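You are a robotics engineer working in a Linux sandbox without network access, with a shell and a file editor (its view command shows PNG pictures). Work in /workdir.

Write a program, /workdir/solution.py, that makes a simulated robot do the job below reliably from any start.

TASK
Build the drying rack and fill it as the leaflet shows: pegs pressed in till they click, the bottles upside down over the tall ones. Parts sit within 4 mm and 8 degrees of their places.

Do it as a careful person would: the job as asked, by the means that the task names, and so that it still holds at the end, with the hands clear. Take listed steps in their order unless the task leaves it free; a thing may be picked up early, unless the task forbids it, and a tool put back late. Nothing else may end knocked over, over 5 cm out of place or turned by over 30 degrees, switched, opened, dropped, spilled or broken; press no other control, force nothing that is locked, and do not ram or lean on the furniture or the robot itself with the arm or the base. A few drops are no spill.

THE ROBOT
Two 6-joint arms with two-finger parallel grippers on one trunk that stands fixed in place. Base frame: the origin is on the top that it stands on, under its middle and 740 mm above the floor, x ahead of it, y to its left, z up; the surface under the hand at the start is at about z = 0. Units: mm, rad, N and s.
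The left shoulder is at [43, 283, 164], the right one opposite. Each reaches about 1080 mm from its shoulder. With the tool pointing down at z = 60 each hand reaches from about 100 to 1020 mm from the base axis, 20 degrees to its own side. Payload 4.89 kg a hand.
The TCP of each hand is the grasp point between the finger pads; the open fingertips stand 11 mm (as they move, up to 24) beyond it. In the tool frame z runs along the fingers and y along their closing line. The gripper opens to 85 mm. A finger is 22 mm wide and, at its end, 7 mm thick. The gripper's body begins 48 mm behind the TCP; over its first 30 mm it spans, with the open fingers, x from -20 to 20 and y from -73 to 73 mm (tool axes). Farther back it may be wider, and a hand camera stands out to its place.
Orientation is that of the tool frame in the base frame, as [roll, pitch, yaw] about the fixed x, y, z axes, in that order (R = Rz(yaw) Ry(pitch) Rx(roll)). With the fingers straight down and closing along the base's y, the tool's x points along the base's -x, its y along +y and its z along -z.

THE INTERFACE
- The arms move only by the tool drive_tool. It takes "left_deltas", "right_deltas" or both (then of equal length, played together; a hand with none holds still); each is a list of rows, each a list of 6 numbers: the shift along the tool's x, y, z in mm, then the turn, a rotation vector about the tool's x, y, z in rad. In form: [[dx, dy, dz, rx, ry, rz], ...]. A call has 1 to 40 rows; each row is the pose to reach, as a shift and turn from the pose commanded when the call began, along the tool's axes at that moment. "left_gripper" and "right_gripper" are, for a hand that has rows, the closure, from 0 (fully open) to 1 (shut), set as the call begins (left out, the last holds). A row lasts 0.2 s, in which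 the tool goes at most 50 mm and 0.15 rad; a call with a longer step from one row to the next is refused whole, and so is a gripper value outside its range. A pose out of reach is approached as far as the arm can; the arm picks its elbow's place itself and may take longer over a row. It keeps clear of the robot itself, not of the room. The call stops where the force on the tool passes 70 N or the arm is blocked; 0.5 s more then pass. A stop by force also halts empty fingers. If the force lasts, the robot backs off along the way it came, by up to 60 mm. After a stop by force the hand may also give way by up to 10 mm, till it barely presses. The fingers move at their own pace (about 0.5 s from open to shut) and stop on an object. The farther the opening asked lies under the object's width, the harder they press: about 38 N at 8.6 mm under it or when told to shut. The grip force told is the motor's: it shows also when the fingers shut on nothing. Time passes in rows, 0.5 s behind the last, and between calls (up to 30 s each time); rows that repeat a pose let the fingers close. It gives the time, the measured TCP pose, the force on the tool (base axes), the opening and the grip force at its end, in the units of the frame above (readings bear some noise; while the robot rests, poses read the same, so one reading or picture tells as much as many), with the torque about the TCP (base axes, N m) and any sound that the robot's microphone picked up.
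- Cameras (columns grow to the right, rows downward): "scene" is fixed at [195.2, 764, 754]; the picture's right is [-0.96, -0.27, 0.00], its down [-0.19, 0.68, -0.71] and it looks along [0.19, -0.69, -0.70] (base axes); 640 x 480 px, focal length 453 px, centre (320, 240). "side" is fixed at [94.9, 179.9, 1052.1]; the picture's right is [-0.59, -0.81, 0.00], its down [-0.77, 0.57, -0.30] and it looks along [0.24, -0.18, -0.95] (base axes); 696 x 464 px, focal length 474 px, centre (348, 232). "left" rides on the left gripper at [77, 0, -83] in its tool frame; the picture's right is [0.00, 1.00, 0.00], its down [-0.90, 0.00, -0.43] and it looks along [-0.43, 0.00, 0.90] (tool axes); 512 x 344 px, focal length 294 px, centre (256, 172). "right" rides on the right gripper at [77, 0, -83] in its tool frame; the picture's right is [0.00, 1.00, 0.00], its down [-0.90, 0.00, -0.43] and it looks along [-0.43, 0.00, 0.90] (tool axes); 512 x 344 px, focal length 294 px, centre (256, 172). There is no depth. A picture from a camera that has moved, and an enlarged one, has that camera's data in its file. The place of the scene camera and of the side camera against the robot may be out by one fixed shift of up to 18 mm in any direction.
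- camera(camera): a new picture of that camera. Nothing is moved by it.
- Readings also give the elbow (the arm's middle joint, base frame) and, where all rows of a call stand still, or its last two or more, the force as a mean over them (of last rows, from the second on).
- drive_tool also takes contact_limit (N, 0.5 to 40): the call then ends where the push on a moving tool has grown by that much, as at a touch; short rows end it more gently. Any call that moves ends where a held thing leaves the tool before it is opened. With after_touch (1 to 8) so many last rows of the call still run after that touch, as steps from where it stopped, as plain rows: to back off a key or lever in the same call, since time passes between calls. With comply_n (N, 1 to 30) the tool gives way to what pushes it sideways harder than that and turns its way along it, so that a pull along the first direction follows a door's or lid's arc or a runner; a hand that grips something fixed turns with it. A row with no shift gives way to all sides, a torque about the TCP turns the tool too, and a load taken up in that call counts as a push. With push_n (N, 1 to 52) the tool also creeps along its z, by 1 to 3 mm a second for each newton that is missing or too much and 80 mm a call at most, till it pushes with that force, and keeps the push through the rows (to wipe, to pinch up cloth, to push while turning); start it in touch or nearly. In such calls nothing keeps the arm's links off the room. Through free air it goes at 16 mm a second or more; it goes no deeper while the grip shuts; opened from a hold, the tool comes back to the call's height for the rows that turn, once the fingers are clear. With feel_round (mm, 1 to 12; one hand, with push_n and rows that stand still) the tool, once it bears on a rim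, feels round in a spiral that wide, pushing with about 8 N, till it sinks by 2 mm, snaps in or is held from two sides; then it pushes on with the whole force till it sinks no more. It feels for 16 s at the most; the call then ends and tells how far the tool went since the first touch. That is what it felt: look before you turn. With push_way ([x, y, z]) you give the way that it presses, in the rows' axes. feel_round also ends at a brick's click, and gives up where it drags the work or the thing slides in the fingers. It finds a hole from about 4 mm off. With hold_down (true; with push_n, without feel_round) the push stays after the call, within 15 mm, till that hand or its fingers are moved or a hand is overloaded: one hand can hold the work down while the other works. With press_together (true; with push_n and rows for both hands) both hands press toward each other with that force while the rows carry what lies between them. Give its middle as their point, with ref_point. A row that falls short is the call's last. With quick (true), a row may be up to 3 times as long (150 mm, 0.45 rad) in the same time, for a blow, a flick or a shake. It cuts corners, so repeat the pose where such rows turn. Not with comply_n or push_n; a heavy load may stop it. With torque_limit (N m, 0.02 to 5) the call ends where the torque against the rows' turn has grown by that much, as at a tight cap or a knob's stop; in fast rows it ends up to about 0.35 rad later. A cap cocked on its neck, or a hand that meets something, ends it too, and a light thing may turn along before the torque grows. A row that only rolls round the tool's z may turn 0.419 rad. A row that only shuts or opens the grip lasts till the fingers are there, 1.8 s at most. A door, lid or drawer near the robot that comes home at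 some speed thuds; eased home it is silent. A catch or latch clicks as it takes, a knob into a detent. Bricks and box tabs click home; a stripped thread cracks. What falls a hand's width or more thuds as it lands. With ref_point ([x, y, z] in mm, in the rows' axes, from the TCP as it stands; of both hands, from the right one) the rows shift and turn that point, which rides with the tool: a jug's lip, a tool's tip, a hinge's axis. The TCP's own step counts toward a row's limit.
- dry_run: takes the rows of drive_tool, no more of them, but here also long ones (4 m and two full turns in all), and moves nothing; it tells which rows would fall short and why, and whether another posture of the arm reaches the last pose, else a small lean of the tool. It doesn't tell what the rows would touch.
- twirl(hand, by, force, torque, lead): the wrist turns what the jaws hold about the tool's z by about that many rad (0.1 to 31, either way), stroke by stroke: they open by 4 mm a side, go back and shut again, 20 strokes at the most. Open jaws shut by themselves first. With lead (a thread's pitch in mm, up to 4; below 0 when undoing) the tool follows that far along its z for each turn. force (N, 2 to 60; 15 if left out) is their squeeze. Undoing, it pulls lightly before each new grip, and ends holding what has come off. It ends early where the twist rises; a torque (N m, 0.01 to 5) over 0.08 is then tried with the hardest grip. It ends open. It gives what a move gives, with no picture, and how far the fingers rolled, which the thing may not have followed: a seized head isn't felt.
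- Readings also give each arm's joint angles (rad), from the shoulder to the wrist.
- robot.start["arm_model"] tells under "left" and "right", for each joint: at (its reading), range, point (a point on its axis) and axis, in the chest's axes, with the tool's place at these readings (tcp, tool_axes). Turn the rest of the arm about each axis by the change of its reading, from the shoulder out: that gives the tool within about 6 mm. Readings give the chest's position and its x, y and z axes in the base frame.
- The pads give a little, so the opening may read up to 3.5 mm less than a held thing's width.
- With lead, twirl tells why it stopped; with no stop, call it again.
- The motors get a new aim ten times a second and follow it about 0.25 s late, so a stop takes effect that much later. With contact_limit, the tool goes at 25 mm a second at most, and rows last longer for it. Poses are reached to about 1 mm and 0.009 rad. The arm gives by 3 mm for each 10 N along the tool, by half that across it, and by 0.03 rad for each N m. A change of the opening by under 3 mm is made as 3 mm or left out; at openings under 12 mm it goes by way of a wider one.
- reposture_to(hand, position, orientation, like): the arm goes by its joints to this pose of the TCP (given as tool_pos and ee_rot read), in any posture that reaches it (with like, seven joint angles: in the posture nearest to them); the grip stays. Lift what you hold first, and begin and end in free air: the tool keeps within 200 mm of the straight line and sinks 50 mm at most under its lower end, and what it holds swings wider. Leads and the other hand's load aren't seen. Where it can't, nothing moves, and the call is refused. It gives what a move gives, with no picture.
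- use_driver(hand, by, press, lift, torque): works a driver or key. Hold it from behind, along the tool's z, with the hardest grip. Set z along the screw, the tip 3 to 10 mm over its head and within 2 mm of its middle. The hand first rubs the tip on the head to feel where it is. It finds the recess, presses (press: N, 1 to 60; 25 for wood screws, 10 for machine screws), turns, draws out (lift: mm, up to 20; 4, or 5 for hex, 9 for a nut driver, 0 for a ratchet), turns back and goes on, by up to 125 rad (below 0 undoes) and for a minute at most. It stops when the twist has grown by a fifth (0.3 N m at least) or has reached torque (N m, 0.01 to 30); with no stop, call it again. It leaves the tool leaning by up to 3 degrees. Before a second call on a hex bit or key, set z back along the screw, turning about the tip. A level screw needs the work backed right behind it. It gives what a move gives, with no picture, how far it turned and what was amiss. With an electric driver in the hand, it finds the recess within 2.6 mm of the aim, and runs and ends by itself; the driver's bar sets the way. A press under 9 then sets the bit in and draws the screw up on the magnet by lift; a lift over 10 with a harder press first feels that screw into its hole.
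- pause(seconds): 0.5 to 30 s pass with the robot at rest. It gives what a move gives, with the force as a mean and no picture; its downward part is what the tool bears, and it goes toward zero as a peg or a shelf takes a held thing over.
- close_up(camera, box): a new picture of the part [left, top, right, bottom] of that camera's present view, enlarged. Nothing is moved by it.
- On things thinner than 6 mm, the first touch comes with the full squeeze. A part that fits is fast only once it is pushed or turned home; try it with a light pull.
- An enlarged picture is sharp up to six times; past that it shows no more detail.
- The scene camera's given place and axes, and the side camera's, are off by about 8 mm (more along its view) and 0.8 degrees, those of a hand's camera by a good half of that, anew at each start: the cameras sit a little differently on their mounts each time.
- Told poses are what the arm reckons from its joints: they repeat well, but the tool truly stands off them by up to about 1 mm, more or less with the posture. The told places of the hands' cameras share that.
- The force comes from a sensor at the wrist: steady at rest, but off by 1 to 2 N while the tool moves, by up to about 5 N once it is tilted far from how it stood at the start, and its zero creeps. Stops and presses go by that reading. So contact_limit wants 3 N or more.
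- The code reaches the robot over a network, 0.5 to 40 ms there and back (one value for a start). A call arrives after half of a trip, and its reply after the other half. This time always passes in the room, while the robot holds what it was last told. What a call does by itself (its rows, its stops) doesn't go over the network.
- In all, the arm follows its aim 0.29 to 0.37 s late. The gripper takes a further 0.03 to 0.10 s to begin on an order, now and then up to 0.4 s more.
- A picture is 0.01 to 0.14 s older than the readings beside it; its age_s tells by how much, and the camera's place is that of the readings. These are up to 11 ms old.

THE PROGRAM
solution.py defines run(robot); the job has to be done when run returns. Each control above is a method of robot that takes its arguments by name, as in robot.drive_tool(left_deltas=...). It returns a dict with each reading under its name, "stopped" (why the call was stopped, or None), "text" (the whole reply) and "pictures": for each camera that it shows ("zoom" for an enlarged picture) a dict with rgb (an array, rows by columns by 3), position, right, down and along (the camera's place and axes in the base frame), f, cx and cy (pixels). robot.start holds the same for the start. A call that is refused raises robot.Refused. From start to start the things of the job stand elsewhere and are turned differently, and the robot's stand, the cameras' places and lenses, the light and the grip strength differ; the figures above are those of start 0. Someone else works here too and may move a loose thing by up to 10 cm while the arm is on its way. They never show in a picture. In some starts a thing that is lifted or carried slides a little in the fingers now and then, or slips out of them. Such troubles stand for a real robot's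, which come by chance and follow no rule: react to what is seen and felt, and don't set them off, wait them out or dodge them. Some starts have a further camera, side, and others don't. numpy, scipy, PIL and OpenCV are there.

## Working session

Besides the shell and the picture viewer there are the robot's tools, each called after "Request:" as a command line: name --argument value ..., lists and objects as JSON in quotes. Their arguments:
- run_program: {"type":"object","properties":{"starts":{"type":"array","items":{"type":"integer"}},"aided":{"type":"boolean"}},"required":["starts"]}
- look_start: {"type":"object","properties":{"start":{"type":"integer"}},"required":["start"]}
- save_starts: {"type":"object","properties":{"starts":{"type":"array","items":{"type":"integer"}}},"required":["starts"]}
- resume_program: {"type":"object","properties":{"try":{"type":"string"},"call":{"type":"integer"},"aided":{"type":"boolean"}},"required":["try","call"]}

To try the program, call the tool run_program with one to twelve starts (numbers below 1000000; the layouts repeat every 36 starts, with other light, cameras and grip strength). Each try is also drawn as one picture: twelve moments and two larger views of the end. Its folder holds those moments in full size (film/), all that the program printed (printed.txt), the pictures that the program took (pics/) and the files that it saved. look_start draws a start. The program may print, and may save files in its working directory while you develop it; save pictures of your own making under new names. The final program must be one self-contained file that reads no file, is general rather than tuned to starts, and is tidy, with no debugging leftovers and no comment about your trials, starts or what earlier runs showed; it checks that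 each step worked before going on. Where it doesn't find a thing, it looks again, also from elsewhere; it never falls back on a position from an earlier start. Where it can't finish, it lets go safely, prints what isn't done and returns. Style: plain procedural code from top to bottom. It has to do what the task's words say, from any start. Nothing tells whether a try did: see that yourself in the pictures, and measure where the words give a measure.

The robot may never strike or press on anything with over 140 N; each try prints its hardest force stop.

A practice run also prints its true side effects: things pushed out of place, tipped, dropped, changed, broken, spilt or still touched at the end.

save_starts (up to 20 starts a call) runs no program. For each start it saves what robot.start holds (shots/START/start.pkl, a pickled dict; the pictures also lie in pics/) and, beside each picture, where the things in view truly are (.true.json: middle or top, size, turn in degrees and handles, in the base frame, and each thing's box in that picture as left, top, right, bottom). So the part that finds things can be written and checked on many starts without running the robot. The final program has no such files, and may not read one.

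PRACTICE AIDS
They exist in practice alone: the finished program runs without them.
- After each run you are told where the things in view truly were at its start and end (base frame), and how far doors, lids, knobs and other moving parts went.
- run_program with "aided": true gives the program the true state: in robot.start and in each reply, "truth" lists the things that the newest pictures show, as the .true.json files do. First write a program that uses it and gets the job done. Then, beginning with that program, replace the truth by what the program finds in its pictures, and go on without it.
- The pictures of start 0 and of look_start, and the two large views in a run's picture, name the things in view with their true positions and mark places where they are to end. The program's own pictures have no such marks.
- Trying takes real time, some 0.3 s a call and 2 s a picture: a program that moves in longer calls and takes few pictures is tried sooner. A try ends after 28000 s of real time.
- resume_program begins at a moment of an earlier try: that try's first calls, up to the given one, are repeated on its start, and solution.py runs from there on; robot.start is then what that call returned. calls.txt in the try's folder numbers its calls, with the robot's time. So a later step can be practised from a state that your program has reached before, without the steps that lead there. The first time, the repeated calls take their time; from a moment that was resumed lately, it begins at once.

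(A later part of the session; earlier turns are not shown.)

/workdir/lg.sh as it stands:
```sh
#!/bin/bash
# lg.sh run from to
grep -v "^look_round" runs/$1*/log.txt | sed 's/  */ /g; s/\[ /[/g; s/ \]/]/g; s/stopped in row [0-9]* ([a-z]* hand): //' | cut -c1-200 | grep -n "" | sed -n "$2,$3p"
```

```bash
cd /workdir; cat dev/p1_geometry.py
```

```text
"""Build the drying rack as the leaflet shows and fill it.

The hand cameras are calibrated on the sockets of the deck. Every part is then found by its colour and
outline, gripped, passed to the other hand if it has to be turned over, put in, and looked at again.
Lengths are in mm; poses are 4 x 4 matrices in the base frame.
"""
import collections
import functools
import itertools

import cv2
import numpy as np
from scipy.optimize import least_squares
from scipy.spatial.transform import Rotation

X, Y, Z = np.eye(3)
HANDS = ("left", "right")
OTHER = {"left": "right", "right": "left"}

# Parts as (height, radius) outlines about the axis that points up in the finished rack.
OUTLINES = {
    "green peg": [(0, 2.7), (1, 3.6), (8, 3.6), (8, 6.1), (80, 6.1), (86, 3.5)],
    "yellow peg": [(0, 2.7), (1, 3.6), (8, 3.6), (8, 6.5), (42, 6.4), (48, 3.6)],
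    "holder": [(0, 16.25), (61.5, 16.25)],
    "collar": [(0, 19.7), (18, 19.7), (18, 16.2), (0, 16.2), (0, 19.7)],
    "seal": [(0, 19.7), (6, 19.7), (6, 14.3), (0, 14.3), (0, 19.7)],
    "bottle": [(0, 16.0), (14, 16.0), (18, 19.6), (24, 22.0), (109, 22.0), (112, 19.5)],
    "brush": [(0, 8.0), (85, 8.0), (85, 10.7), (124, 10.9), (128, 2.0)],
}
LENGTH = {kind: max(h for h, _ in outline) for kind, outline in OUTLINES.items()}
RADIUS = {kind: max(r for _, r in outline) for kind, outline in OUTLINES.items()}
RINGS = ("collar", "seal")
BRISTLES = 84.0
MOUTHS = {"bottle": [(-1, 12.5)], "holder": [(1, 13.2)], "collar": [(1, 16.2), (1, 19.7), (-1, 16.2), (-1, 19.7)]}
SOCKET = [(0, 7.75), (7.8, 7.75)]

# For each kind of part: the width that the fingers meet, how far under it they are sent, the heights between
# which they may bear, how much of that they must cover, and how far the part is lowered straight into place.
WIDTH = {"deck": 8.4, "green peg": 12.2, "yellow peg": 13.0, "holder": 32.5, "collar": 39.4, "seal": 39.4,
         "bottle": 44.0, "brush": 21.5}
SQUEEZE = {"deck": 9, "green peg": 13, "yellow peg": 13, "holder": 7, "collar": 7, "seal": 14, "bottle": 7,
           "brush": 7}
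SHANK = {"green peg": (9, 80), "yellow peg": (8, 42), "holder": (0, 61), "collar": (0, 18), "bottle": (24, 109),
         "brush": (86, 124)}
LEAST_BITE = {"green peg": 8, "yellow peg": 6, "holder": 12, "collar": 8, "bottle": 12, "brush": 15}
LEAD_IN = {"deck": 30, "green peg": 25, "yellow peg": 25, "holder": 25, "collar": 62, "seal": 54, "bottle": 100,
           "brush": 75}

# How high above its place a part may come to a touch, and the parts that fit too closely to go in by sight alone.
SEATED = {"deck": 2.0, "holder": 3.0, "collar": 6.0, "seal": 3.5, "bottle": 10.0, "brush": 20.0}
TIGHT = ("deck", "green peg", "yellow peg", "holder")

# How high above its place a peg stands once its stud has entered the hole, and where it rests before the click.
STUD_ENTERED, DETENT = 5.8, 3.7

# By how many degrees the tool may be off the top of a part that it puts in.
MOST_PITCH = {kind: 30 if "peg" in kind else 55 for kind in WIDTH}

# The deck, from the middle of its upper face, with x toward the green row.
DECK_HALF = (71.5, 111.5)
DECK_THICKNESS = 5.6
DECK_LEVEL = 23.6
SOCKET_HEIGHT = 7.8
YELLOW_SOCKETS = [(-42, 81), (-42, 27), (-42, -27), (-42, -81)]
GREEN_SOCKETS = [(40, 84), (40, 26), (40, -32)]
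HOLDER_SEAT = (40, -85)
TAB = ((-6, 2.4), (-22, 22), (0, 30.4))
SEATS = {"deck": [(0, 0)], "green peg": GREEN_SOCKETS, "yellow peg": YELLOW_SOCKETS, "holder": [HOLDER_SEAT],
         "collar": YELLOW_SOCKETS[:2], "seal": YELLOW_SOCKETS[2:], "bottle": GREEN_SOCKETS, "brush": [HOLDER_SEAT]}
STEPS = [(kind, seat) for kind, seats in SEATS.items() for seat in seats]

# The tray, and the board that it is fixed on, from the middle of the tray at table level.
TRAY_HALF = (75.6, 115.5)
TRAY_RIM = 26.0
BOARD = ((-126, 186), (-402, 402), (0, 6))
STANDS = ([(-95, 195 + 55 * i, 10.7, 16) for i in range(4)] + [(-90, -170 - 55 * i, 10.7, 16) for i in range(3)]
          + [(62, -335, 13.5, 22)])
RAILS = [((-27, 17), (y - 12, y + 12), (6, 14)) for y in (-180, -255)]
CHOCKS = [((-83, 83), (-42, 42), (6, 16)), ((-42, 42), (-123, 123), (6, 16))]
FURNITURE = [((410, 900), (-2000, 2000), (-100, 2000)), ((363, 900), (345, 2000), (305, 2000)),
             ((85, 900), (-2000, -620), (490, 2000)), ((85, 900), (-2000, 2000), (880, 2000))]
UNEXPLORED = [((480, 900), (-400, 450), (0, 290)), ((680, 900), (-2000, 2000), (0, 2000)),
              ((350, 900), (-2000, -490), (490, 2000)), ((630, 900), (225, 2000), (305, 2000))]
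SEARCH_SPOTS = [(330, 130), (300, 440), (130, 260), (330, -180), (380, -480), (130, -260), (520, -330), (500, 420),
                (130, 0), (200, -650), (200, 650)]
LEAFLET_MIDDLE, LEAFLET_FACING = (282, 0, 138), (-268, 0, 145)
ABOVE_THINGS = 135.0
BLOCKS = {"deck": (DECK_HALF, -2.5, 0), "tray": (TRAY_HALF, 6, TRAY_RIM), "leaflet": ((152, 210), -2, 0),
          "board": ((154, 400), 0, 6)}

# A colour lies within bounds on redness, yellowness and lightness: each row, ending in a constant, is above 0.
COLOURS = {
    "yellow": [(-18, 7, 0, -1.5), (0, 7, 0, -3.0), (15, 0, 0, 0.6)],
    "green": [(-12, 0, 0, -0.5), (3, 7, 0, -0.7)],
    "teal": [(-15, 0, 0, -1.7), (-3, -7, 0, 0.7)],
    "orange": [(15, -4.8, 0, -0.9), (-3, 9, 0, -3.3)],
    "pink": [(10, -4, 0, -0.9), (3, -9, 0, 3.3)],
    "blue": [(-8, -10, 0, 0.5), (25, -5, 0, 1.2), (0, 0, 5, -1.8)],
    "shaded blue": [(0, -15, -4.5, 6.9), (25, -5, 0, 1.2), (0, 0, 8, -2.4)],
    "black": [(0, -4.5, -9, 5.0), (15, 0, 0, 1.0)],
    "white": [(0, -12, 0, 1.6), (0, 0, 4, -3.0), (20, 0, 0, 1.0)],
}
COLOUR = {"green peg": "green", "yellow peg": "yellow", "holder": "teal", "collar": "black", "seal": "orange",
          "bottle": "blue", "brush": "pink", "deck": "white", "tray": "teal", "leaflet": "white", "board": None}
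WOOD = np.array([1.3, 1.0, 0.66])
PICTURE = np.array([512.0, 344.0])
ROUND = np.array([(np.cos(a), np.sin(a), 0) for a in np.arange(24) * np.pi / 12])

# The right arm; the left one is its mirror image.
SHOULDER = np.array([60.0, -420.0, 164.0])
UPPER_ARM, FOREARM, SIDE_STEP, WRIST, TOOL = 425.0, 392.0, 134.0, 100.0, 242.0
JOINT_LOW = np.array([-2.9, -1.6, 0.45, -1.08, 0.3, -2.98])
JOINT_HIGH = np.array([2.9, 1.9, 2.8, 4.7, 2.8, 2.98])
JOINT_LEVERS = np.array([750.0, 750.0, 550.0, 330.0, 280.0, 110.0])
LIMB_RADII = np.array([60.0, 61.0, 52.0, 59.0, 42.0, 42.0, 42.0, 41.0])
LIMB_BERTHS = np.array([2.0, 2.0, 15.0, 22.0, 22.0, 22.0, 22.0, 22.0])
FULL_GAP = 85.0
FAR = 130.0
PARKED = [np.array([pan, -0.35, 1.85, 1.5, 1.57, 0.0]) for pan in (-0.35, -1.3, -2.5)]

job = {}


class Trouble(Exception):
    """A step has not worked out; it may be tried again."""


class Impasse(Exception):
    """The job cannot go on."""


# ---------------------------------------------------------------- poses

def unit(v):
    return np.asarray(v, float) / np.linalg.norm(v, axis=-1, keepdims=True)


def frame(place, z=Z, x=X):
    """The pose at a place with this z axis, its x axis as near to x as can be."""
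    z = unit(z)
    y = np.cross(z, x)
    y = unit(y if np.linalg.norm(y) > 1e-6 else np.cross(z, np.roll(x, 1)))
    pose = np.eye(4)
    pose[:3] = np.column_stack([np.cross(y, z), y, z, place])
    return pose


def turn(vector, place=(0, 0, 0)):
    """The pose of a rotation vector and a place; also of many at once."""
    rotation = Rotation.from_rotvec(vector).as_matrix()
    pose = np.zeros(rotation.shape[:-2] + (4, 4))
    pose[..., :3, :3], pose[..., :3, 3], pose[..., 3, 3] = rotation, place, 1
    return pose


def shifted(pose, by):
    pose = np.array(pose)
    pose[..., :3, 3] += by
    return pose


def apply(pose, points):
    return np.asarray(points, float) @ np.swapaxes(pose[..., :3, :3], -1, -2) + pose[..., None, :3, 3]


def steps(start, ends):
    """The shifts and rotation vectors from one pose to others, along its own axes."""
    relative = np.linalg.inv(start) @ ends
    return relative[..., :3, 3], Rotation.from_matrix(relative[..., :3, :3]).as_rotvec()


def angle(a, b):
    return np.degrees(np.arccos(np.clip(np.dot(unit(a), unit(b)), -1, 1)))


def straight(start, end, step=45.0):
    """Poses on the straight way to the end pose."""
    shift, rotation = steps(start, end)
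    count = int(max(np.linalg.norm(shift) / step, np.linalg.norm(rotation) / 0.14)) + 1
    shares = np.linspace(0, 1, count + 1)[1:, None]
    return start @ turn(shares * rotation, shares * shift)


# ---------------------------------------------------------------- kinematics

def mirror(hand):
    return np.array([1.0, -1.0 if hand == "left" else 1.0, 1.0, 1.0])


def forward(hand, joints):
    """The tool pose, and the two ends of each limb from the base to the gripper."""
    q = [np.asarray(joints, float)[..., i, None] for i in range(6)]
    out, side = np.cos(q[0]) * X + np.sin(q[0]) * Y, np.cos(q[0]) * Y - np.sin(q[0]) * X
    shoulder = SHOULDER + 0 * out
    elbow = shoulder + UPPER_ARM * (np.sin(q[1]) * out + np.cos(q[1]) * Z)
    wrist = elbow + FOREARM * (np.sin(q[1] + q[2]) * out + np.cos(q[1] + q[2]) * Z)
    pitch = q[1] + q[2] - q[3]
    link = np.cos(pitch) * out - np.sin(pitch) * Z
    z = np.cos(q[4]) * side - np.sin(q[4]) * (np.cos(pitch) * Z + np.sin(pitch) * out)
    x = -np.cos(q[5]) * link - np.sin(q[5]) * np.cross(z, link)
    knee = wrist + SIDE_STEP * side
    hub = knee + WRIST * link
    pose = np.zeros(z.shape[:-1] + (4, 4))
    pose[..., :3, :], pose[..., 3, 3] = np.stack([x, np.cross(z, x), z, hub + TOOL * z], -1), 1
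    limbs = [(shoulder - 160 * Z, shoulder + 8 * Z), (shoulder, shoulder + 150 * side),
             (shoulder + 138 * side, elbow + 138 * side), (elbow + 150 * side, elbow + 20 * side),
             (elbow + 7 * side, wrist + 7 * side), (wrist - 12 * side, knee), (knee - 18 * link, hub),
             (hub - 18 * z, hub + 110 * z)]
    flip = mirror(hand)
    return pose * np.outer(flip, flip), np.stack([np.stack(ends, -2) for ends in limbs], -3) * flip[:3]


def inverse(hand, pose):
    """The joint angles for a tool pose with the elbow up; not a number where it is out of reach."""
    pose = pose * np.outer(mirror(hand), mirror(hand))
    x, z = pose[..., :3, 0], pose[..., :3, 2]
    hub = pose[..., :3, 3] - TOOL * z - SHOULDER
    with np.errstate(invalid="ignore"):
        pan = np.arctan2(hub[..., 1], hub[..., 0]) - np.arcsin(SIDE_STEP / np.hypot(hub[..., 0], hub[..., 1]))
        out = np.cos(pan)[..., None] * X + np.sin(pan)[..., None] * Y
        pitch = np.arctan2(-(z * out).sum(-1), -z[..., 2])
        link = np.cos(pitch)[..., None] * out - np.sin(pitch)[..., None] * Z
        wrist = hub - WRIST * link
        ahead, up = (wrist * out).sum(-1), wrist[..., 2]
        elbow = np.arccos((ahead ** 2 + up ** 2 - UPPER_ARM ** 2 - FOREARM ** 2) / (2 * UPPER_ARM * FOREARM))
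        lift = np.arctan2(ahead, up) - np.arctan2(FOREARM * np.sin(elbow), UPPER_ARM + FOREARM * np.cos(elbow))
        bend = (lift + elbow - pitch + 1.3) % (2 * np.pi) - 1.3
        swing = np.arccos((z * np.cross(Z, out)).sum(-1))
        roll = np.arctan2(-(x * np.cross(z, link)).sum(-1), -(x * link).sum(-1))
    return np.stack([pan, lift, elbow, bend, swing, roll], -1)


def in_range(joints):
    return ((joints > JOINT_LOW) & (joints < JOINT_HIGH)).all(-1)


def tool(hand):
    rotation = Rotation.from_euler("xyz", job["now"][hand + "_ee_rot"])
    return turn(rotation.as_rotvec(), job["now"][hand + "_tool_pos"])


def posture(hand):
    return np.delete(job["now"][hand + "_joint angles"], 2)


def force_on(hand):
    return np.array(job["now"][hand + "_contact_force"])


def gap(hand):
    return job["now"][hand + "_finger_gap"]


def fingertip(opening):
    """How far the fingertips stand beyond the TCP at this opening."""
    return np.sqrt(57.5 ** 2 - (opening / 2 - 5.7) ** 2) - 33.3


# ---------------------------------------------------------------- room for the arms

def box(pose, spans):
    """A solid as one row: middle, axes, half sizes, whether it is round, and the thickness of its skin."""
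    spans = np.array(spans, float)
    return np.r_[apply(pose, [spans.mean(1)])[0], pose[:3, :3].T.ravel(), np.diff(spans)[:, 0] / 2, 0, 0]


def cylinder(start, end, radius, skin=0.0):
    start, end = np.asarray(start, float), np.asarray(end, float)
    axes = frame(start, end - start)[:3, :3]
    return np.r_[(start + end) / 2, axes.T.ravel(), radius, radius, np.linalg.norm(end - start) / 2, 1, skin]


CAMERA = frame((77, 0, -83), (-0.4302, 0, 0.9028), Y)
MAST = [cylinder((0, 0, 0), (0, 0, 70), 48), box(np.eye(4), ((-105, 68), (-20, 20), (75, 105))),
        cylinder((0, 0, 97), (-170, 0, 870), 0, 20), cylinder((-170, 0, 800), (-170, 0, 930), 0, 70)]
FEET = [cylinder((SHOULDER[0], y, low), (SHOULDER[0], y, high), radius, 10)
        for y in (SHOULDER[1], -SHOULDER[1]) for low, high, radius in ((0, 100, 73), (39, 85, 95))]


def distances(points, solids):
    """The signed distance from each point to the nearest of the solids."""
    solids = np.array(solids).reshape(-1, 17)
    if points.size > 30000:
        return np.concatenate([distances(some, solids) for some in np.array_split(points, points.size // 15000)])
    low, high = points.reshape(-1, 3).min(0, initial=np.inf), points.reshape(-1, 3).max(0, initial=-np.inf)
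    reach = (np.abs(solids[:, 3:12].reshape(-1, 3, 3)) * solids[:, 12:15, None]).sum(1) + solids[:, 16:] + FAR
    solids = solids[((solids[:, :3] + reach > low) & (solids[:, :3] - reach < high)).all(1)].astype(np.float32)
    if not len(solids):
        return np.full(points.shape[:-1], FAR)
    points = points.astype(np.float32)
    a, b, c = [np.abs(points @ solids[:, i:i + 3].T - (solids[:, :3] * solids[:, i:i + 3]).sum(1)) for i in (3, 6, 9)]
    is_round = solids[:, 15] > 0
    a = np.where(is_round, np.sqrt(a * a + b * b), a) - solids[:, 12]
    b = np.where(is_round, np.float32(-1e3), b - solids[:, 13])
    c = c - solids[:, 14]
    outside = np.sqrt(np.maximum(a, 0) ** 2 + np.maximum(b, 0) ** 2 + np.maximum(c, 0) ** 2)
    return (outside + np.minimum(np.maximum(np.maximum(a, b), c), 0) - solids[:, 16]).min(-1)


def finger_boxes(opening):
    """The spans of the two pads and of the plates behind them, in the tool frame."""
    half, tip = opening / 2, fingertip(opening)
    return [((-width, width), sorted((side * (half + near), side * (half + far))), (tip - 40, tip - short))
            for side in (1, -1) for width, near, far, short in ((11, 0, 7.5, 0), (7.5, 7.5, 13, 4.5))]


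@functools.lru_cache(64)
def hand_balls(opening):
    """Balls (x, y, z, radius) that cover the gripper and its camera, in the tool frame, without the fingers."""
    half, tip, shut = opening / 2, fingertip(opening), 1 - opening / FULL_GAP
    joint, crank = np.array([half + 24, tip - 52]), np.array([62 - 7 * shut, -87 + 24 * shut])
    knuckle, root = np.array([half + 8, tip - 47]), np.array([13, -77])
    balls = [(80, 0, -98, 22), (52, 0, -115, 10), (-42, 0, -92, 20), (-42, 0, -108, 20), (0, 0, -118, 40)]
    for side in (1, -1):
        balls += [(0, side * 14, -70, 22), (0, side * 28, -85, 20), (0, side * (half + 15), tip - 50, 13)]
        balls += [(x, side * y, z, 9) for x in (-6, 6) for y, z in np.linspace(joint, crank, 4)]
        balls += [(x, side * y, z, 7) for x in (-11, 11) for y, z in np.linspace(knuckle, root, 3, endpoint=False)]
    return np.array(balls, float)


@functools.lru_cache(64)
def finger_points(opening):
    """Points along the edges and faces of the fingers, as balls without a radius."""
    points = []
    for across, thick, along in finger_boxes(opening):
        points += itertools.product(np.linspace(*across, 5), thick, [along[1]], [0])
        points += itertools.product(np.linspace(*across, 3), thick, along[1] - np.array([5, 12, 22, 34]), [0])
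    return np.array(points)


def part_balls(thing):
    """Balls that cover a part, in its own frame."""
    if thing["kind"] == "deck":
        return np.array([(x, y, 0, 14) for x in np.linspace(-62, 62, 5) for y in np.linspace(-102, 102, 8)])
    length, radius = LENGTH[thing["kind"]], RADIUS[thing["kind"]]
    end = max(length / 2 - 0.6 * radius, 0)
    return np.array([(0, 0, z, 1.1 * radius) for z in np.linspace(-end, end, int(length / radius) + 1)])


def part_solids(thing):
    pose = thing["pose"]
    if thing["kind"] == "deck":
        studs = [(x, y, 8.0) for x, y in YELLOW_SOCKETS + GREEN_SOCKETS] + [HOLDER_SEAT + (21.0,)]
        return ([box(pose, [(-h, h) for h in DECK_HALF] + [(-DECK_THICKNESS, 0)]),
                 box(pose, TAB)]
                + [cylinder(*apply(pose, [(x, y, 0), (x, y, SOCKET_HEIGHT)]), r) for x, y, r in studs])
    if thing["kind"] == "tray":
        x, y = TRAY_HALF
        walls = [((-x, x), sorted((s * y, s * (y - 3)))) for s in (1, -1)]
        walls += [(sorted((s * x, s * (x - 3))), (-y, y)) for s in (1, -1)]
        return [box(pose, wall + ((6, TRAY_RIM),)) for wall in walls] + [box(pose, ((-x, x), (-y, y), (6, 12)))]
    if thing["kind"] == "leaflet":
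        return [box(pose, [(-h - 3, h + 3) for h in BLOCKS["leaflet"][0]] + [(-130, 2)])]
    half = LENGTH[thing["kind"]] / 2
    return [cylinder(*apply(pose, [(0, 0, -half), (0, 0, half)]), RADIUS[thing["kind"]])]


def room_solids(but=None):
    """All that stands on the table, and the furniture."""
    return job["fixtures"] + [solid for thing in job["things"] if thing is not but for solid in part_solids(thing)]


def gripper_solids(pose, opening):
    balls = hand_balls(opening)
    solids = [np.r_[middle, np.eye(3).ravel(), 0, 0, 0, 0, radius]
              for middle, radius in zip(apply(pose, balls[:, :3]), balls[:, 3])]
    return solids + [box(pose, spans) for spans in finger_boxes(opening)]


def limb_distances(points, ends):
    """The distance of points to the middle line of a limb, for many postures at once."""
    along = (ends[:, 1] - ends[:, 0])[:, None]
    offset = points - ends[:, :1]
    share = np.clip((offset * along).sum(-1) / (along * along).sum(-1), 0, 1)
    return np.linalg.norm(offset - share[..., None] * along, axis=-1)


def arm_balls(hand, joints, opening, load=None):
    """Balls that cover an arm in many postures: their middles and radii, the limb of each, and the limbs' ends."""
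    pose, limbs = forward(hand, np.atleast_2d(joints))
    counts = (0, 3, 9, 3, 10, 4, 4, 4)
    groups = [hand_balls(opening), finger_points(opening)]
    if load is not None:
        balls = part_balls(load)
        groups.append(np.column_stack([apply(load["grip"], balls[:, :3]), balls[:, 3]]))
    middles = [np.linspace(limbs[:, i, 0], limbs[:, i, 1], count, axis=1) for i, count in enumerate(counts)]
    middles += [apply(pose, balls[:, :3]) for balls in groups]
    radii = np.concatenate([np.repeat(LIMB_RADII, counts)] + [balls[:, 3] for balls in groups])
    limb = np.repeat(np.arange(len(middles)), [m.shape[1] for m in middles])
    return np.concatenate(middles, 1), radii, limb, limbs


def leeway(hand, joints, opening, room, other=None, load=None, travelling=False):
    """By how many mm each posture keeps its safe distances; below zero where it does not.

    The columns are for the room, the arm itself, the two groups of solids of the other arm, and the height.
    A travelling arm keeps wide of everything, and high enough to pass over any part, wherever that may be put.
    """
    points, radii, limb, limbs = arm_balls(hand, joints, opening, load)
    margin = np.where(limb < 8, 10.0, np.where(limb == 8, 4.0, 0.8)) + 8.0 * travelling
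    margin[limb < 3] = 3.0
    free = np.full((len(points), 5), 100.0)
    free[:, 0] = (distances(points, room) - radii - margin).min(1)
    free[:, 1] = (distances(points[:, limb > 3], FEET) - radii[limb > 3] - 0.8).min(1)
    for own, first, safe in ((0, 4, 22), (1, 4, 24), (2, 5, 40), (4, 8, 20)):
        far = limb >= first
        apart = limb_distances(points[:, far], limbs[:, own]) - radii[far] - LIMB_RADII[own] - safe
        free[:, 1] = np.minimum(free[:, 1], apart.min(1))
    if other is not None:
        free[:, 2] = (distances(points, other[0]) - radii - 22).min(1)
        free[:, 3] = (distances(points, other[1]) - radii - np.where(limb < 8, 22, margin)).min(1)
    if travelling:
        free[:, 4] = (points[..., 2] - radii)[:, limb > 3].min(1) - ABOVE_THINGS
    return free


def other_arm(hand, joints=None, opening=None):
    """The solids of the camera mast and the other arm; and, apart from them, of its gripper and its load."""
    other = OTHER[hand]
    pose, limbs = forward(other, posture(other) if joints is None else joints)
    gripper, load = gripper_solids(pose, opening or gap(other)), job["load"][other]
    if load is not None and opening is None:
        gripper += part_solids({"kind": load["kind"], "pose": pose @ load["grip"]})
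    return MAST + [cylinder(*ends, 0, radius) for ends, radius in zip(limbs, LIMB_RADII + LIMB_BERTHS)], gripper


def effort(start, joints):
    """About how many seconds it takes from one posture to others."""
    return np.linalg.norm((joints - start) * np.array([2.4, 2.0, 1.6, 1.4, 1.4, 1.3]), axis=-1)


def way_is_free(start, end, check):
    count = int(np.linalg.norm((end - start) * JOINT_LEVERS) / 18) + 2
    way = np.linspace(start, end, count)[1:]
    return all(check(way[first::4]).all() for first in (2, 0, 1, 3) if len(way) > first)


def find_way(hand, goal, opening):
    """Postures that lead an arm to the goal through free room, by two growing trees where need be; or None."""
    start, room, other = posture(hand), room_solids(), other_arm(hand)

    def free_by(joints):
        return leeway(hand, joints, opening, room, other, job["load"][hand], travelling=True)

    ends = np.array([start, goal])
    slack = np.minimum(free_by(ends), 0) - 1

    def check(joints):
        away = np.linalg.norm((joints - ends[:, None]) * JOINT_LEVERS, axis=-1)[..., None]
        needed = slack[:, None] + np.maximum(away - 60, 0) * np.array([0.1, 0.03, 0.05, 0.1, 0.25])
        return (free_by(joints) >= np.minimum(needed.min(0), 0)).all(1)

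    if way_is_free(start, goal, check):
        return [start, goal]
    random = job["random"]
    trees = [[(start, [start])], [(goal, [goal])]]
    for attempt in range(400):
        growing, facing = trees[attempt % 2], trees[1 - attempt % 2]
        aim = start + random.random() * (goal - start) + random.normal(size=6) * min(0.25 + attempt / 150, 1.0)
        node, way = min(growing, key=lambda entry: effort(entry[0], aim))
        aim = np.clip(node + (aim - node) * min(1, 1.5 / effort(node, aim)), JOINT_LOW + 0.15, JOINT_HIGH - 0.1)
        if not (check(aim[None])[0] and way_is_free(node, aim, check)):
            continue
        growing.append((aim, way + [aim]))
        node, rest = min(facing, key=lambda entry: effort(entry[0], aim))
        if way_is_free(aim, node, check):
            way = (way + [aim] + rest[::-1])[::-1 if attempt % 2 else 1]
            short = [0]
            while short[-1] < len(way) - 1:
                short.append(next(i for i in range(len(way) - 1, short[-1], -1)
                                  if i == short[-1] + 1 or way_is_free(way[short[-1]], way[i], check)))
            return [way[i] for i in short]
    return None
```

```bash
cd /workdir; for r in 9 4 7; do echo == $r; grep -v "^look_round" runs/031_start$r/log.txt | grep -n '!!\|^end' | cut -c1-160 | head -14; tail -1 runs/031_start$r/log.txt; done; tail -qn1 runs/031_*/log.txt
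```

```text
== 9
190:!! Trouble: the right arm fell short of its goal. #389
444:!! Trouble: the bottle is no longer where it was. #842
484:!! Trouble: the brush has slid in the right hand. #917
490:!! Trouble: the brush does not go into its place. #928
499:!! Trouble: the brush does not go into its place. #948
508:!! Trouble: the brush does not go into its place. #965
517:!! Trouble: the brush does not go into its place. #984
526:!! Trouble: the brush does not go into its place. #1000
535:!! Trouble: the brush does not go into its place. #1019
544:!! Trouble: the brush does not go into its place. #1035
553:!! Trouble: the brush does not go into its place. #1051
562:!! Trouble: the brush does not go into its place. #1071
571:!! Trouble: the brush does not go into its place. #1087
580:!! Trouble: the brush does not go into its place. #1107
end 1228 1626.6 MB 514.948 cpu 122.611994178
== 4
21:!! Trouble: the left arm was stopped: stopped in row 5 (left hand): the held thing left the tool; the commanded pose is now the measured one. #61
22:!! Trouble: the deck has slipped out of the left hand. #61
37:!! Trouble: the left arm was stopped: stopped in row 7 (left hand): the held thing left the tool; the commanded pose is now the measured one. #97
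38:!! Trouble: the deck has slipped out of the left hand. #97
57:!! Trouble: the deck has slid in the left hand. #144
99:!! Trouble: the right arm was stopped: stopped in row 6 (right hand): the held thing left the tool; the commanded pose is now the measured one. #266
100:!! Trouble: the green peg has slipped out of the right hand. #266
420:!! Stopping: the yellow peg could not be put in. #797
424:!! Not in place: yellow peg, yellow peg, yellow peg, holder, collar, collar, seal, seal, bottle, bottle, bottle, brush. #805
425:end 805 1721.8 MB 523.288 cpu 1249.310241641
end 805 1721.8 MB 523.288 cpu 1249.310241641
== 7
23:!! Trouble: the deck has slid in the left hand. #64
83:!! Trouble: something is in the way to the green peg. #211
87:!! Trouble: the right arm was stopped: stopped in row 20 (right hand): the arm was blocked (upper arm on something outside); the commanded pose is now the me
139:!! Trouble: the green peg is no longer where it was. #265
149:!! Trouble: the green peg is no longer where it was. #277
424:!! Trouble: the yellow peg does not go into its place. #539
433:!! Trouble: the yellow peg has slid in the right hand. #548
450:!! Trouble: the yellow peg does not go into its place. #564
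476:!! Trouble: the yellow peg does not go into its place. #591
487:!! Trouble: the deck has come out of the tray. #604
887:!! Trouble: the left arm was stopped: stopped in row 7 (left hand): the held thing left the tool; the commanded pose is now the measured one. #1154
888:!! Trouble: the deck has slipped out of the left hand. #1154
919:!! Stopping: the deck could not be put in. #1200
930:!! Not in place: deck, yellow peg, yellow peg, holder, collar, collar, seal, seal, bottle, bottle, bottle, brush. #1207
end 1207 1528.4 MB 574.74 cpu 138.826269709
end 1015 1385.7 MB 848.66 cpu 190.714599013
end 926 1255.0 MB 549.684 cpu 97.127759552
end 1053 1468.9 MB 626.376 cpu 190.719406685
end 805 1721.8 MB 523.288 cpu 1249.310241641
end 1207 1528.4 MB 574.74 cpu 138.826269709
end 1228 1626.6 MB 514.948 cpu 122.611994178
```

```bash
cd /workdir; ./lg.sh 031_start9 465 510; echo ======; ./lg.sh 031_start4 170 260
```

```text
465: let go at [359.02 49.23 79.11] tilt 0.2 lean 0 F [0.4, -0.5, 1.4]
466: fit refit_deck deck v[153] [319.01 80.21 23.62] d[-0.03 -0.42 0.] 0.0deg m0.61 s0.31 
467: fit refit_deck deck v[153] [319.06 80.38 24.19] d[0.02 -0.26 0.57] 0.2deg m0.61 s0.31 
468: fit is_seated bottle v[153] [359.18 48.71 79.63] d[0.28 0.62 -0.] 0.0deg m0.90 s1.00 
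469: seated bottle (40, -32) True
470:checkpoint 15 call 892 time 1303.8
471:take ['brush', (40, -85)] #892 t1304
472: plan brush [383.48 -254.41 71.48] z[-0.01 -0.03 1.] m0.67: right put lean 2 pitch 0 grip [0. 0. 35.98] open 29.5
473: scan v154 right {'brush': 1}
474: plan brush [383.93 -255.31 78.6] z[-0. 0. 1.] m0.69: right put lean 0 pitch 0 grip [0. 0. 35.98] open 29.5
475: scan v155 right {'brush': 1}
476: fit take brush v[156] [381.98 -254.92 77.22] d[-1.06 -0.03 -1.33] 0.9deg m0.76 s0.85 
477: fit take brush v[144, 154, 156] [383.65 -255.01 78.57] d[0.61 -0.13 0.02] 0.5deg m0.67 s0.88 
478: fit take brush v[157] [383.26 -255. 78.84] d[-0.39 0. 0.27] 2.4deg m0.66 s0.88 
479: fit take brush v[144, 154, 156, 157] [383.64 -255.02 79.2] d[-0.01 -0.02 0.64] 0.1deg m0.67 s0.88 
480: close right True err [-0.07 0.07 -0.42] gap 21.9 grip 33.8 F [0.8, 1.1, 1.4]
481:put ['right', (40, -85)] #912 t1331
482: fit check_grip brush v[158] [357.74 -5.81 205.63] d[-0.43 -0.61 -0.58] 3.1deg m0.81 s0.60 
483: fit find_in_hand brush v[158, 159] [357.54 -5.95 198.39] d[-0.56 -0.53 -7.71] 0.6deg m0.89 s0.62 
484:!! Trouble: the brush has slid in the right hand. #917
485:put ['right', (40, -85)] #917 t1340
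486: fit check_grip brush v[160] [358.76 -4.8 206.81] d[0.09 -0.35 0.02] 0.2deg m0.89 s0.62 
487: fit refit_deck deck v[161] [318.74 80.35 23.63] d[-0.26 0.13 0.01] 0.0deg m0.85 s0.28 
488: fit refit_deck deck v[161] [318.93 80.09 24.81] d[-0.08 -0.12 1.18] 0.2deg m0.88 s0.28 
489: #927 right {'contact_limit': 5.0} pos [359.1 -4.7 194.3] F [1.6 0.4 2.] gap 21.9 grip 34.3 | touch
490:!! Trouble: the brush does not go into its place. #928
491:survey [] #928 t1350
492: scan v162 left {}
493:put ['right', (40, -85)] #933 t1353
494: fit check_grip brush v[163] [358.3 -5.27 206.86] d[0.09 -0.24 -0.03] 0.2deg m0.89 s0.62 
495: fit find_in_hand brush v[163, 164] [358.11 -5.49 206.55] d[-0.21 -0.45 -0.43] 0.1deg m0.91 s0.62 
496: fit refit_deck deck v[165] [318.83 80.4 23.64] d[0.08 0.05 0.01] 0.0deg m0.85 s0.28 
497: fit refit_deck deck v[165] [318.96 80.24 24.51] d[0.22 -0.11 0.88] 0.2deg m0.87 s0.28 
498: #947 right {'contact_limit': 5.0} pos [358.8 -3.7 194.4] F [0.4 0.6 1.8] gap 21.9 grip 34.0 | touch
499:!! Trouble: the brush does not go into its place. #948
500:survey [] #948 t1370
501: scan v166 left {}
502:put ['right', (40, -85)] #953 t1373
503: fit check_grip brush v[167] [358.81 -5.71 207.37] d[0.29 -0.22 0.22] 0.3deg m0.88 s0.62 
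504: fit find_in_hand brush v[167, 168] [358.96 -5.56 206.99] d[0.54 -0.07 -0.16] 0.3deg m0.89 s0.62 
505: fit refit_deck deck v[169] [318.59 80.36 23.65] d[-0.24 -0.04 0.01] 0.0deg m0.85 s0.28 
506: fit refit_deck deck v[169] [318.76 80.13 24.74] d[-0.06 -0.26 1.1] 0.2deg m0.87 s0.28 
507: #964 right {'contact_limit': 5.0} pos [359.1 -4.1 194.3] F [0.6 0.2 2.3] gap 21.9 grip 33.7 | touch
508:!! Trouble: the brush does not go into its place. #965
509:survey [] #965 t1385
510: scan v170 left {'brush': 1}
======
170:take ['yellow peg', (-42, 81)] #379 t464
171: plan yellow peg [210.69 398.56 12.5] z[-0.93 -0.36 0.] m0.79: left lay aside lean 45 pitch 135 grip [-16.97 0. 11.22] open 17.5
172: plan yellow peg [270.63 428.02 12.5] z[-0.93 0.37 -0.] m0.90: left hand over lean 12 pitch 102 grip [5.87 0. 22.44] open 21.0
173: scan v66 left {'yellow peg': 4, 'holder': 1, 'collar': 2, 'seal': 2, 'bottle': 5, 'brush': 1}
174: plan yellow peg [211.3 398.62 12.51] z[-0.94 -0.35 -0.] m0.69: left lay aside lean 35 pitch 125 grip [17.2 0. 13.15] open 21.0
175: plan yellow peg [271.17 428.01 12.5] z[-0.93 0.38 -0.] m0.85: left hand over lean 12 pitch 102 grip [5.87 0. 22.44] open 21.0
176: scan v67 left {'yellow peg': 4, 'holder': 1, 'collar': 2, 'seal': 2, 'bottle': 5, 'brush': 1}
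177: fit take yellow peg v[68] [271. 428.3 12.79] d[-0.21 0.13 0.37] 0.3deg m0.95 s1.00 
178: fit take yellow peg v[36, 66, 68] [271.07 428.14 12.39] d[-0.14 -0.02 -0.03] 0.7deg m0.88 s1.00 
179: fit take yellow peg v[69] [271.54 428.13 12.11] d[0.47 -0.02 -0.28] 0.8deg m0.95 s1.00 
180: fit take yellow peg v[36, 66, 68, 69] [271.18 428.18 12.54] d[0.12 0.04 0.15] 0.1deg m0.89 s1.00 
181: close left True err [0.68 -0.27 -0.07] gap 12.8 grip 36.1 F [-0.2, 0.3, -0.2]
182:hand_over ['left'] #399 t489
183: fit find_in_hand yellow peg v[70, 71] [374.03 197.89 270.27] d[-0.41 -0.3 -0.23] 0.1deg m0.84 s0.63 
184: close right True err [-0.57 0.67 -0.08] gap 12.4 grip 35.5 F [-1.3, -0.9, -1.0]
185:put ['right', (-42, 81)] #409 t507
186: fit check_grip yellow peg v[72] [275.82 210.5 164.23] d[0.57 -0.22 0.41] 0.5deg m0.90 s0.44 
187: fit refit_deck deck v[73] [318.14 129.62 23.49] d[-0.39 -0.58 -0.01] 0.0deg m0.82 s0.50 
188: fit refit_deck deck v[73] [318.25 129.46 23.22] d[-0.28 -0.73 -0.28] 0.5deg m0.84 s0.51 
189: aim [277.21 211.18 78.79] [277.4 210.9 103.3] [-0.5 0.5 -0.6]
190: #421 right {'contact_limit': 5.0} pos [277.6 211.5 86.2] F [-0.2 0. -0.7] gap 12.4 grip 35.2 | touch
191: #422 right {'push_n': 10} pos [277.7 212.1 84.2] F [-1.3 -2. 9.3] gap 12.4 grip 35.5 | 
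192: #423 right {'push_n': 17} pos [277.9 212.1 83.1] F [-0.7 -0.3 15.6] gap 12.4 grip 35.9 | 
193: #424 right {'push_n': 24} pos [278. 211.9 79.5] F [-1.2 -2. 24.3] gap 12.4 grip 35.4 | heard: snap
194: #425 right {'push_n': 14} pos [277.6 211.4 79.5] F [2.3 1.4 13.6] gap 12.4 grip 36.1 | 
195: #426 right {'push_n': 3} pos [277.1 210.8 79.6] F [0.7 2.1 3.6] gap 12.4 grip 35.6 | 
196: let go at [276.72 210.56 48.32] tilt 0.2 lean 1 F [0.7, 2.1, 3.6]
197:checkpoint 4 call 429 time 531.8
198:take ['yellow peg', (-42, 27)] #429 t532
199: plan yellow peg [211.09 398.17 12.5] z[-0.93 -0.36 -0.] m0.71: left lay aside lean 45 pitch 135 grip [-16.97 0. 11.22] open 17.5
200: plan yellow peg [303.54 507.11 12.5] z[0.21 0.98 -0.] m0.88: left lay aside lean 12 pitch 78 grip [0. 0. 21.19] open 21.0
201: plan yellow peg [293.43 592.93 6.5] z[0.78 -0.62 0.] m0.83: left lay aside lean 0 pitch 90 grip [0. 0. 19.19] open 21.0
202: scan v74 left {'yellow peg': 3, 'holder': 1, 'collar': 2, 'seal': 2, 'bottle': 5, 'brush': 1}
203: plan yellow peg [210.75 398.38 12.5] z[-0.93 -0.37 -0.] m0.84: left lay aside lean 45 pitch 135 grip [-16.97 0. 11.22] open 17.5
204: plan yellow peg [303.54 507.11 12.5] z[0.21 0.98 -0.] m0.87: left lay aside lean 12 pitch 78 grip [0. 0. 21.19] open 21.0
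205: plan yellow peg [293.43 592.93 6.5] z[0.78 -0.62 0.] m0.82: left lay aside lean 0 pitch 90 grip [0. 0. 19.19] open 21.0
206: scan v75 left {'yellow peg': 3, 'holder': 1, 'collar': 2, 'seal': 2, 'bottle': 5, 'brush': 1}
207: fit take yellow peg v[76] [210.86 398.47 12.64] d[0.08 0.09 -0.05] 1.2deg m0.88 s1.00 
208: fit take yellow peg v[67, 74, 76] [210.82 398.41 12.66] d[0.04 0.04 -0.02] 0.2deg m0.87 s1.00 
209: fit take yellow peg v[77] [211.06 398.77 12.84] d[0.24 0.35 0.18] 0.8deg m0.93 s1.00 
210: fit take yellow peg v[67, 74, 76, 77] [210.97 398.53 12.73] d[0.15 0.12 0.07] 0.1deg m0.87 s1.00 
211: close left True err [-1.1 -0.15 0.04] gap 12.4 grip 35.6 F [-0.5, 2.6, -1.0]
212:lay_aside ['left'] #449 t615
213: #452 left {'contact_limit': 4} pos [447.1 -42.1 31.3] F [-0.7 -1.9 -0.7] gap 12.4 grip 35.7 | touch
214: let go at [445.32 -44.97 12.18] tilt 90.2 lean 45 F [-0.7, -1.9, -0.7]
215:survey [] #455 t635
216: scan v78 right {'yellow peg': 3, 'holder': 1, 'collar': 2, 'seal': 2, 'bottle': 5, 'brush': 1}
217:take ['yellow peg', (-42, 27)] #460 t640
218: plan yellow peg [444.47 -44.9 12.5] z[0.52 0.86 -0.] m0.92: right lay aside lean 0 pitch 90 grip [0. 0. 19.19] open 21.0
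219: plan yellow peg [303.54 507.11 12.5] z[0.21 0.98 -0.] m0.87: left lay aside lean 12 pitch 78 grip [0. 0. 21.19] open 21.0
220: plan yellow peg [293.43 592.93 6.5] z[0.78 -0.62 0.] m0.82: left lay aside lean 0 pitch 90 grip [0. 0. 19.19] open 21.0
221: scan v79 right {'yellow peg': 3, 'holder': 1, 'collar': 2, 'seal': 2, 'bottle': 5, 'brush': 1}
222: plan yellow peg [444.75 -45.21 12.5] z[0.52 0.85 0.] m0.85: right lay aside lean 0 pitch 90 grip [0. 0. 19.19] open 21.0
223: plan yellow peg [303.54 507.11 12.5] z[0.21 0.98 -0.] m0.87: left lay aside lean 12 pitch 78 grip [0. 0. 21.19] open 21.0
224: plan yellow peg [293.43 592.94 6.5] z[0.78 -0.62 0.] m0.82: left lay aside lean 0 pitch 90 grip [0. 0. 19.19] open 21.0
225: scan v80 right {'yellow peg': 3, 'holder': 1, 'collar': 2, 'seal': 2, 'bottle': 5, 'brush': 1}
226: fit take yellow peg v[81] [444.89 -45.22 12.48] d[-0.13 0.08 0.04] 0.4deg m0.90 s1.00 
227: fit take yellow peg v[78, 79, 81] [444.78 -45.14 12.24] d[-0.24 0.15 -0.2] 0.0deg m0.86 s1.00 
228: fit take yellow peg v[82] [445.3 -45.3 12.38] d[0.52 -0.16 0.14] 0.1deg m0.84 s1.00 
229: fit take yellow peg v[78, 79, 81, 82] [444.95 -45.24 12.53] d[0.17 -0.1 0.28] 0.4deg m0.83 s1.00 
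230: close right True err [-0.25 0.57 0.51] gap 12.8 grip 35.6 F [-1.0, 0.4, -0.2]
231:lay_aside ['right'] #483 t737
232: #485 right {'contact_limit': 4} pos [444.8 -44.5 31.3] F [-0.6 0.2 0.4] gap 12.8 grip 35.5 | touch
233: let go at [444.89 -44.68 12.63] tilt 89.8 lean 0 F [-0.6, 0.2, 0.4]
234:survey [] #488 t751
235: scan v83 right {'yellow peg': 3, 'holder': 1, 'collar': 2, 'seal': 2, 'bottle': 5, 'brush': 1}
236:take ['yellow peg', (-42, 27)] #493 t753
237: plan yellow peg [444.68 -44.74 12.5] z[-0.5 0.87 0.] m0.87: left lay aside lean 0 pitch 90 grip [0. 0. 19.19] open 21.0
238: plan yellow peg [303.54 507.11 12.5] z[0.21 0.98 -0.] m0.87: left lay aside lean 12 pitch 78 grip [0. 0. 21.19] open 21.0
239: plan yellow peg [293.43 592.93 6.5] z[0.78 -0.62 0.] m0.82: left lay aside lean 0 pitch 90 grip [0. 0. 19.19] open 21.0
240: scan v84 left {'yellow peg': 3, 'holder': 1, 'collar': 2, 'seal': 2, 'bottle': 5, 'brush': 1}
241: plan yellow peg [444.2 -44.43 12.5] z[-0.5 0.86 0.] m0.85: left lay aside lean 0 pitch 90 grip [0. 0. 19.19] open 21.0
242: plan yellow peg [303.54 507.11 12.5] z[0.21 0.98 -0.] m0.87: left lay aside lean 12 pitch 78 grip [0. 0. 21.19] open 21.0
243: plan yellow peg [293.42 592.93 6.5] z[0.78 -0.62 0.] m0.83: left lay aside lean 0 pitch 90 grip [0. 0. 19.19] open 21.0
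244: scan v85 left {'yellow peg': 3, 'holder': 1, 'collar': 2, 'seal': 2, 'bottle': 5, 'brush': 1}
245: fit take yellow peg v[86] [444.83 -44.1 11.83] d[0.01 0.02 0.55] 0.4deg m0.92 s1.00 
246: fit take yellow peg v[84, 86] [444.78 -44.1 11.31] d[-0.04 0.02 0.03] 0.4deg m0.92 s1.00 
247: fit take yellow peg v[87] [444.83 -44.01 11.91] d[0.05 0.09 0.61] 0.6deg m0.89 s1.00 
248: fit take yellow peg v[84, 86, 87] [444.83 -44.14 11.32] d[0.05 -0.04 0.01] 0.1deg m0.90 s1.00 
249: close left True err [-0.07 0.59 -0.49] gap 12.8 grip 35.6 F [-0.3, -0.7, 0.4]
250:lay_aside ['left'] #515 t845
251: #517 left {'contact_limit': 4} pos [446.2 -45. 30.5] F [-0.6 -0.4 0.2] gap 12.8 grip 35.7 | touch
252: let go at [446.18 -44.91 10.82] tilt 90.0 lean 0 F [-0.6, -0.4, 0.2]
253:survey [] #520 t858
254: scan v88 right {'yellow peg': 3, 'holder': 1, 'collar': 2, 'seal': 2, 'bottle': 4, 'brush': 1}
255:take ['yellow peg', (-42, 27)] #525 t860
256: plan yellow peg [448.1 -43.05 12.5] z[-0.51 0.86 -0.] m0.87: left lay aside lean 0 pitch 90 grip [0. 0. 19.19] open 21.0
257: plan yellow peg [303.54 507.12 12.5] z[0.21 0.98 -0.] m0.88: left lay aside lean 12 pitch 78 grip [0. 0. 21.19] open 21.0
258: plan yellow peg [293.42 592.94 6.5] z[0.78 -0.62 0.] m0.82: left lay aside lean 0 pitch 90 grip [0. 0. 19.19] open 21.0
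259: scan v89 left {'yellow peg': 3, 'holder': 1, 'collar': 2, 'seal': 2, 'bottle': 4, 'brush': 1}
260: plan yellow peg [448.8 -43.38 12.49] z[-0.51 0.86 -0.] m0.80: left lay aside lean 0 pitch 90 grip [0. 0. 19.19] open 21.0
```

```bash
cd /workdir; cat dev/off.py; ./lg.sh 031_start9 1 470 | grep -n -i "holder" | grep -v "scan v" | cut -c1-200 | head -30; ls runs/031_start9; 
```

```text
# offline harness
import sys,time; sys.path.insert(0,'/workdir/dev'); sys.path.insert(0,'/workdir')
from vs import *
import os
for p in sorted(glob.glob('/workdir/dev/p[0-9]_*.py')): exec(compile(open(p).read(),p,'exec'))
np.set_printoptions(suppress=True,precision=2,linewidth=170)
def reset():
    job.clear(); job.update(tried=[],things=[],fixtures=[],load={h:None for h in HANDS},random=np.random.default_rng(0),correction={h:np.eye(4) for h in HANDS},balance={h:np.ones(3) for h in HANDS},focal={h:293.9 for h in HANDS})
reset()
def from_shot(p):
    now={}
    for h in HANDS:
        now[h+'_tool_pos']=p['tool'][h][:3,3]; now[h+'_ee_rot']=Rotation.from_matrix(p['tool'][h][:3,:3]).as_euler('xyz'); now[h+'_joint angles']=np.insert(p['q'][h],2,0); now[h+'_finger_gap']=p['gap'][h]
    job['now']=now; return make_view(p['cam'],p,p['rgb'])
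def from_view(v):
    job['now']=v['now']; m=v['mount']
    w=make_view(v['hand'],dict(position=m[:3,3],along=m[:3,2],right=m[:3,0],f=v['f'],cx=v['centre'][0],cy=v['centre'][1]),v['rgb']); return w
def draw(view,things,reach=1.2,crop=None,up=1):
    im=view['rgb'].copy(); e=cv2.morphologyEx(view['robot'].astype(np.uint8),cv2.MORPH_GRADIENT,np.ones((3,3)))>0; im[e]=(255,0,255)
    im=cv2.resize(im,None,fx=up,fy=up,interpolation=cv2.INTER_CUBIC); allp=[]
    for t in things:
        P,N,o,c,f,sh=find_edges(t,view,[],reach)
        if not len(P): continue
        for p,q,cc in zip(project(view,P)[0],project(view,P+N*o[:,None])[0],c):
            cv2.circle(im,tuple(np.int32(((p+.5)*up-.5)*8)),8,(255,0,0),-1,cv2.LINE_AA,3)
        allp.append(project(view,P)[0]*up)
    if crop and allp:
        a=np.concatenate(allp); lo=np.maximum(a.min(0)-crop,0).astype(int); hi=(a.max(0)+crop).astype(int); im=im[lo[1]:hi[1],lo[0]:hi[0]]
    return im
def rv(V,i):
    """replay view i of a run's views.pkl, with the job as it then was"""
    v=V[i]; job.update(now=v['now'],correction=dict(v['correction']),balance=dict(v['balance']),load=dict(v['load']),things=[dict(t) for t in v['things']],calibrated=set(HANDS),lost=None,tried=[])
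    for t in job['things']:
        if 'seat' not in t and t['kind'] in OUTLINES: t['views']=[]
    if known('tray'): set_fixtures(known('tray')[0]['pose'])
    m=v['mount']; rgb=v['rgb'] if v['rgb'].ndim==3 else cv2.imdecode(v['rgb'],1)
    w=make_view(v['hand'],dict(position=m[:3,3],along=m[:3,2],right=m[:3,0],f=v['f'],cx=v['centre'][0]+.5,cy=v['centre'][1]+.5),np.ascontiguousarray(rgb[...,::-1])); w['id']=i; return w
def runviews(r): return pickle.load(open(glob.glob(f'/workdir/runs/{r}*/views.pkl')[0],'rb'))
def crop(v,p,half=70,colour=None,things=()):
    q,s=project(v,[p]); q=q[0]; h=half/s[0]*0.75
    M=np.float32([[160/(2*h),0,-(q[0]-h)*160/(2*h)],[0,160/(2*h),-(q[1]-h)*160/(2*h)]])
    a=cv2.warpAffine(v['rgb'],M,(160,160),flags=cv2.INTER_CUBIC)
    b=np.dstack([cv2.warpAffine(np.uint8(colour_map(v,colour)*255*(1-.6*v['robot'])),M,(160,160))]*3) if colour else a.copy()
    for t in things:
        P=find_edges(t,v,[],1.2)[0]
        for x in (project(v,P)[0]@M[:,:2].T+M[:,2] if len(P) else ()): cv2.circle(b,tuple(np.int32(x*8)),6,(255,0,0),-1,cv2.LINE_AA,3)
    return np.hstack([a,b])
def grid(ims,labels=None,cols=4):
    ims=[np.ascontiguousarray(i) for i in ims]
    for i,im in enumerate(ims): cv2.putText(im,str(labels[i] if labels else i),(3,12),0,0.42,(255,255,0),1,cv2.LINE_AA)
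    ims=ims+[0*ims[0]]*(-len(ims)%cols)
    cv2.imwrite('/workdir/m.png',np.vstack([np.hstack(ims[k:k+cols]) for k in range(0,len(ims),cols)])[...,::-1])
def sees(v,p,b=20):
    q=project(v,[p])[0][0]; H,W=v['rgb'].shape[:2]
    return b<q[0]<W-b and b<q[1]<H-b and not v['robot'][int(q[1]),int(q[0])] and apply(np.linalg.inv(camera(v)),[p])[0,2]>0
267:267:take ['holder', (40, -85)] #525 t744
268:268: plan holder [144.86 -271.47 15.69] z[-0.99 0.16 0.05] m0.86: left hand over lean 3 pitch 90 grip [6.75 0. 11.22] open 40.5
271:271: upended holder
272:272: plan holder [146.37 -270.87 16.62] z[0.99 -0.12 0.01] m0.90: left hand over lean 0 pitch 90 grip [-6.75 0. 11.22] open 40.5
274:274: fit take holder v[91] [146.96 -271.01 15.65] d[0.47 -0.13 -1.13] 0.6deg m0.92 s1.00 
275:275: fit take holder v[88, 89, 91] [146.45 -270.9 16.66] d[-0.03 -0.01 -0.12] 0.8deg m0.88 s1.00 
276:276: fit take holder v[92] [146.73 -270.97 15.9] d[0.27 -0.07 -0.76] 0.2deg m0.96 s1.00 
277:277: fit take holder v[88, 89, 91, 92] [146.44 -270.92 16.56] d[-0.01 -0.02 -0.1] 0.3deg m0.89 s1.00 
280:280: fit find_in_hand holder v[93, 94] [268.14 197.96 249.73] d[0.17 0.21 -0.71] 0.7deg m0.64 s0.80 
281:281: fit find_in_hand holder v[93, 94] [268.14 197.95 249.73] d[0.18 0.2 -0.71] 0.7deg m0.64 s0.80 
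282:282: fit find_in_hand holder v[93, 94] [268.2 197.89 249.68] d[0.24 0.14 9.24] 0.9deg m0.63 s0.80 
283:283: fit find_in_hand holder v[93, 94] [269.17 192.32 234.2] d[1.2 -5.43 3.75] 3.9deg m0.20 s0.81 
284:284: fit find_in_hand holder v[93, 94] [268.16 197.95 249.72] d[-1.47 -0.87 -0.96] 17.2deg m0.64 s0.80 
285:285: fit find_in_hand holder v[93, 94] [268.22 197.88 249.67] d[-1.41 -0.94 8.99] 17.1deg m0.63 s0.80 
286:286: fit find_in_hand holder v[93, 94] [272.57 197.11 232.68] d[2.94 -1.71 2.] 11.3deg m0.22 s0.81 
287:287: fit find_in_hand holder v[93, 94] [268.13 197.93 249.73] d[1.89 0.88 -0.01] 17.0deg m0.64 s0.79 
288:288: fit find_in_hand holder v[93, 94] [267.59 198.5 246.45] d[1.36 1.45 6.71] 6.5deg m0.30 s0.72 
289:289: fit find_in_hand holder v[93, 94] [268.41 198.72 228.96] d[2.17 1.67 -0.78] 9.2deg m0.22 s0.84 
290:290: fit find_in_hand holder v[93, 94] [269.6 199.92 249.77] d[-1.47 -0.26 -0.67] 12.4deg m0.32 s0.81 
291:291: fit find_in_hand holder v[93, 94] [273.89 201.38 246.41] d[2.82 1.2 5.96] 5.2deg m0.33 s0.74 
292:292: fit find_in_hand holder v[93, 94] [272.04 197.01 232.23] d[0.97 -3.16 1.78] 2.4deg m0.19 s0.80 
293:293: fit find_in_hand holder v[93, 94] [262.57 197.59 247.08] d[-2.01 0.8 -1.57] 6.7deg m0.28 s0.71 
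294:294: fit find_in_hand holder v[93, 94] [266.21 202.27 240.63] d[1.63 5.48 1.98] 10.1deg m0.28 s0.67 
295:295: fit find_in_hand holder v[93, 94] [267.18 196.17 229.58] d[2.59 -0.62 0.93] 4.5deg m0.23 s0.86 
298:298: fit check_grip holder v[95] [358.89 -6.63 169.87] d[0.55 0.22 0.01] 0.7deg m0.80 s0.27 
307:307: fit is_seated holder v[97] [358.78 -5.52 54.34] d[0.03 -0.95 -0.01] 0.0deg m0.58 s0.80 
308:308: seated holder (40, -85) True
calls.txt
cp_0.pkl
cp_1.pkl
cp_10.pkl
cp_11.pkl
cp_12.pkl
cp_13.pkl
cp_14.pkl
cp_15.pkl
cp_2.pkl
cp_3.pkl
cp_4.pkl
cp_5.pkl
cp_6.pkl
cp_7.pkl
cp_8.pkl
cp_9.pkl
cp_surveyed.pkl
film
film.png
log.txt
pics
printed.txt
solution.py
views.pkl
```

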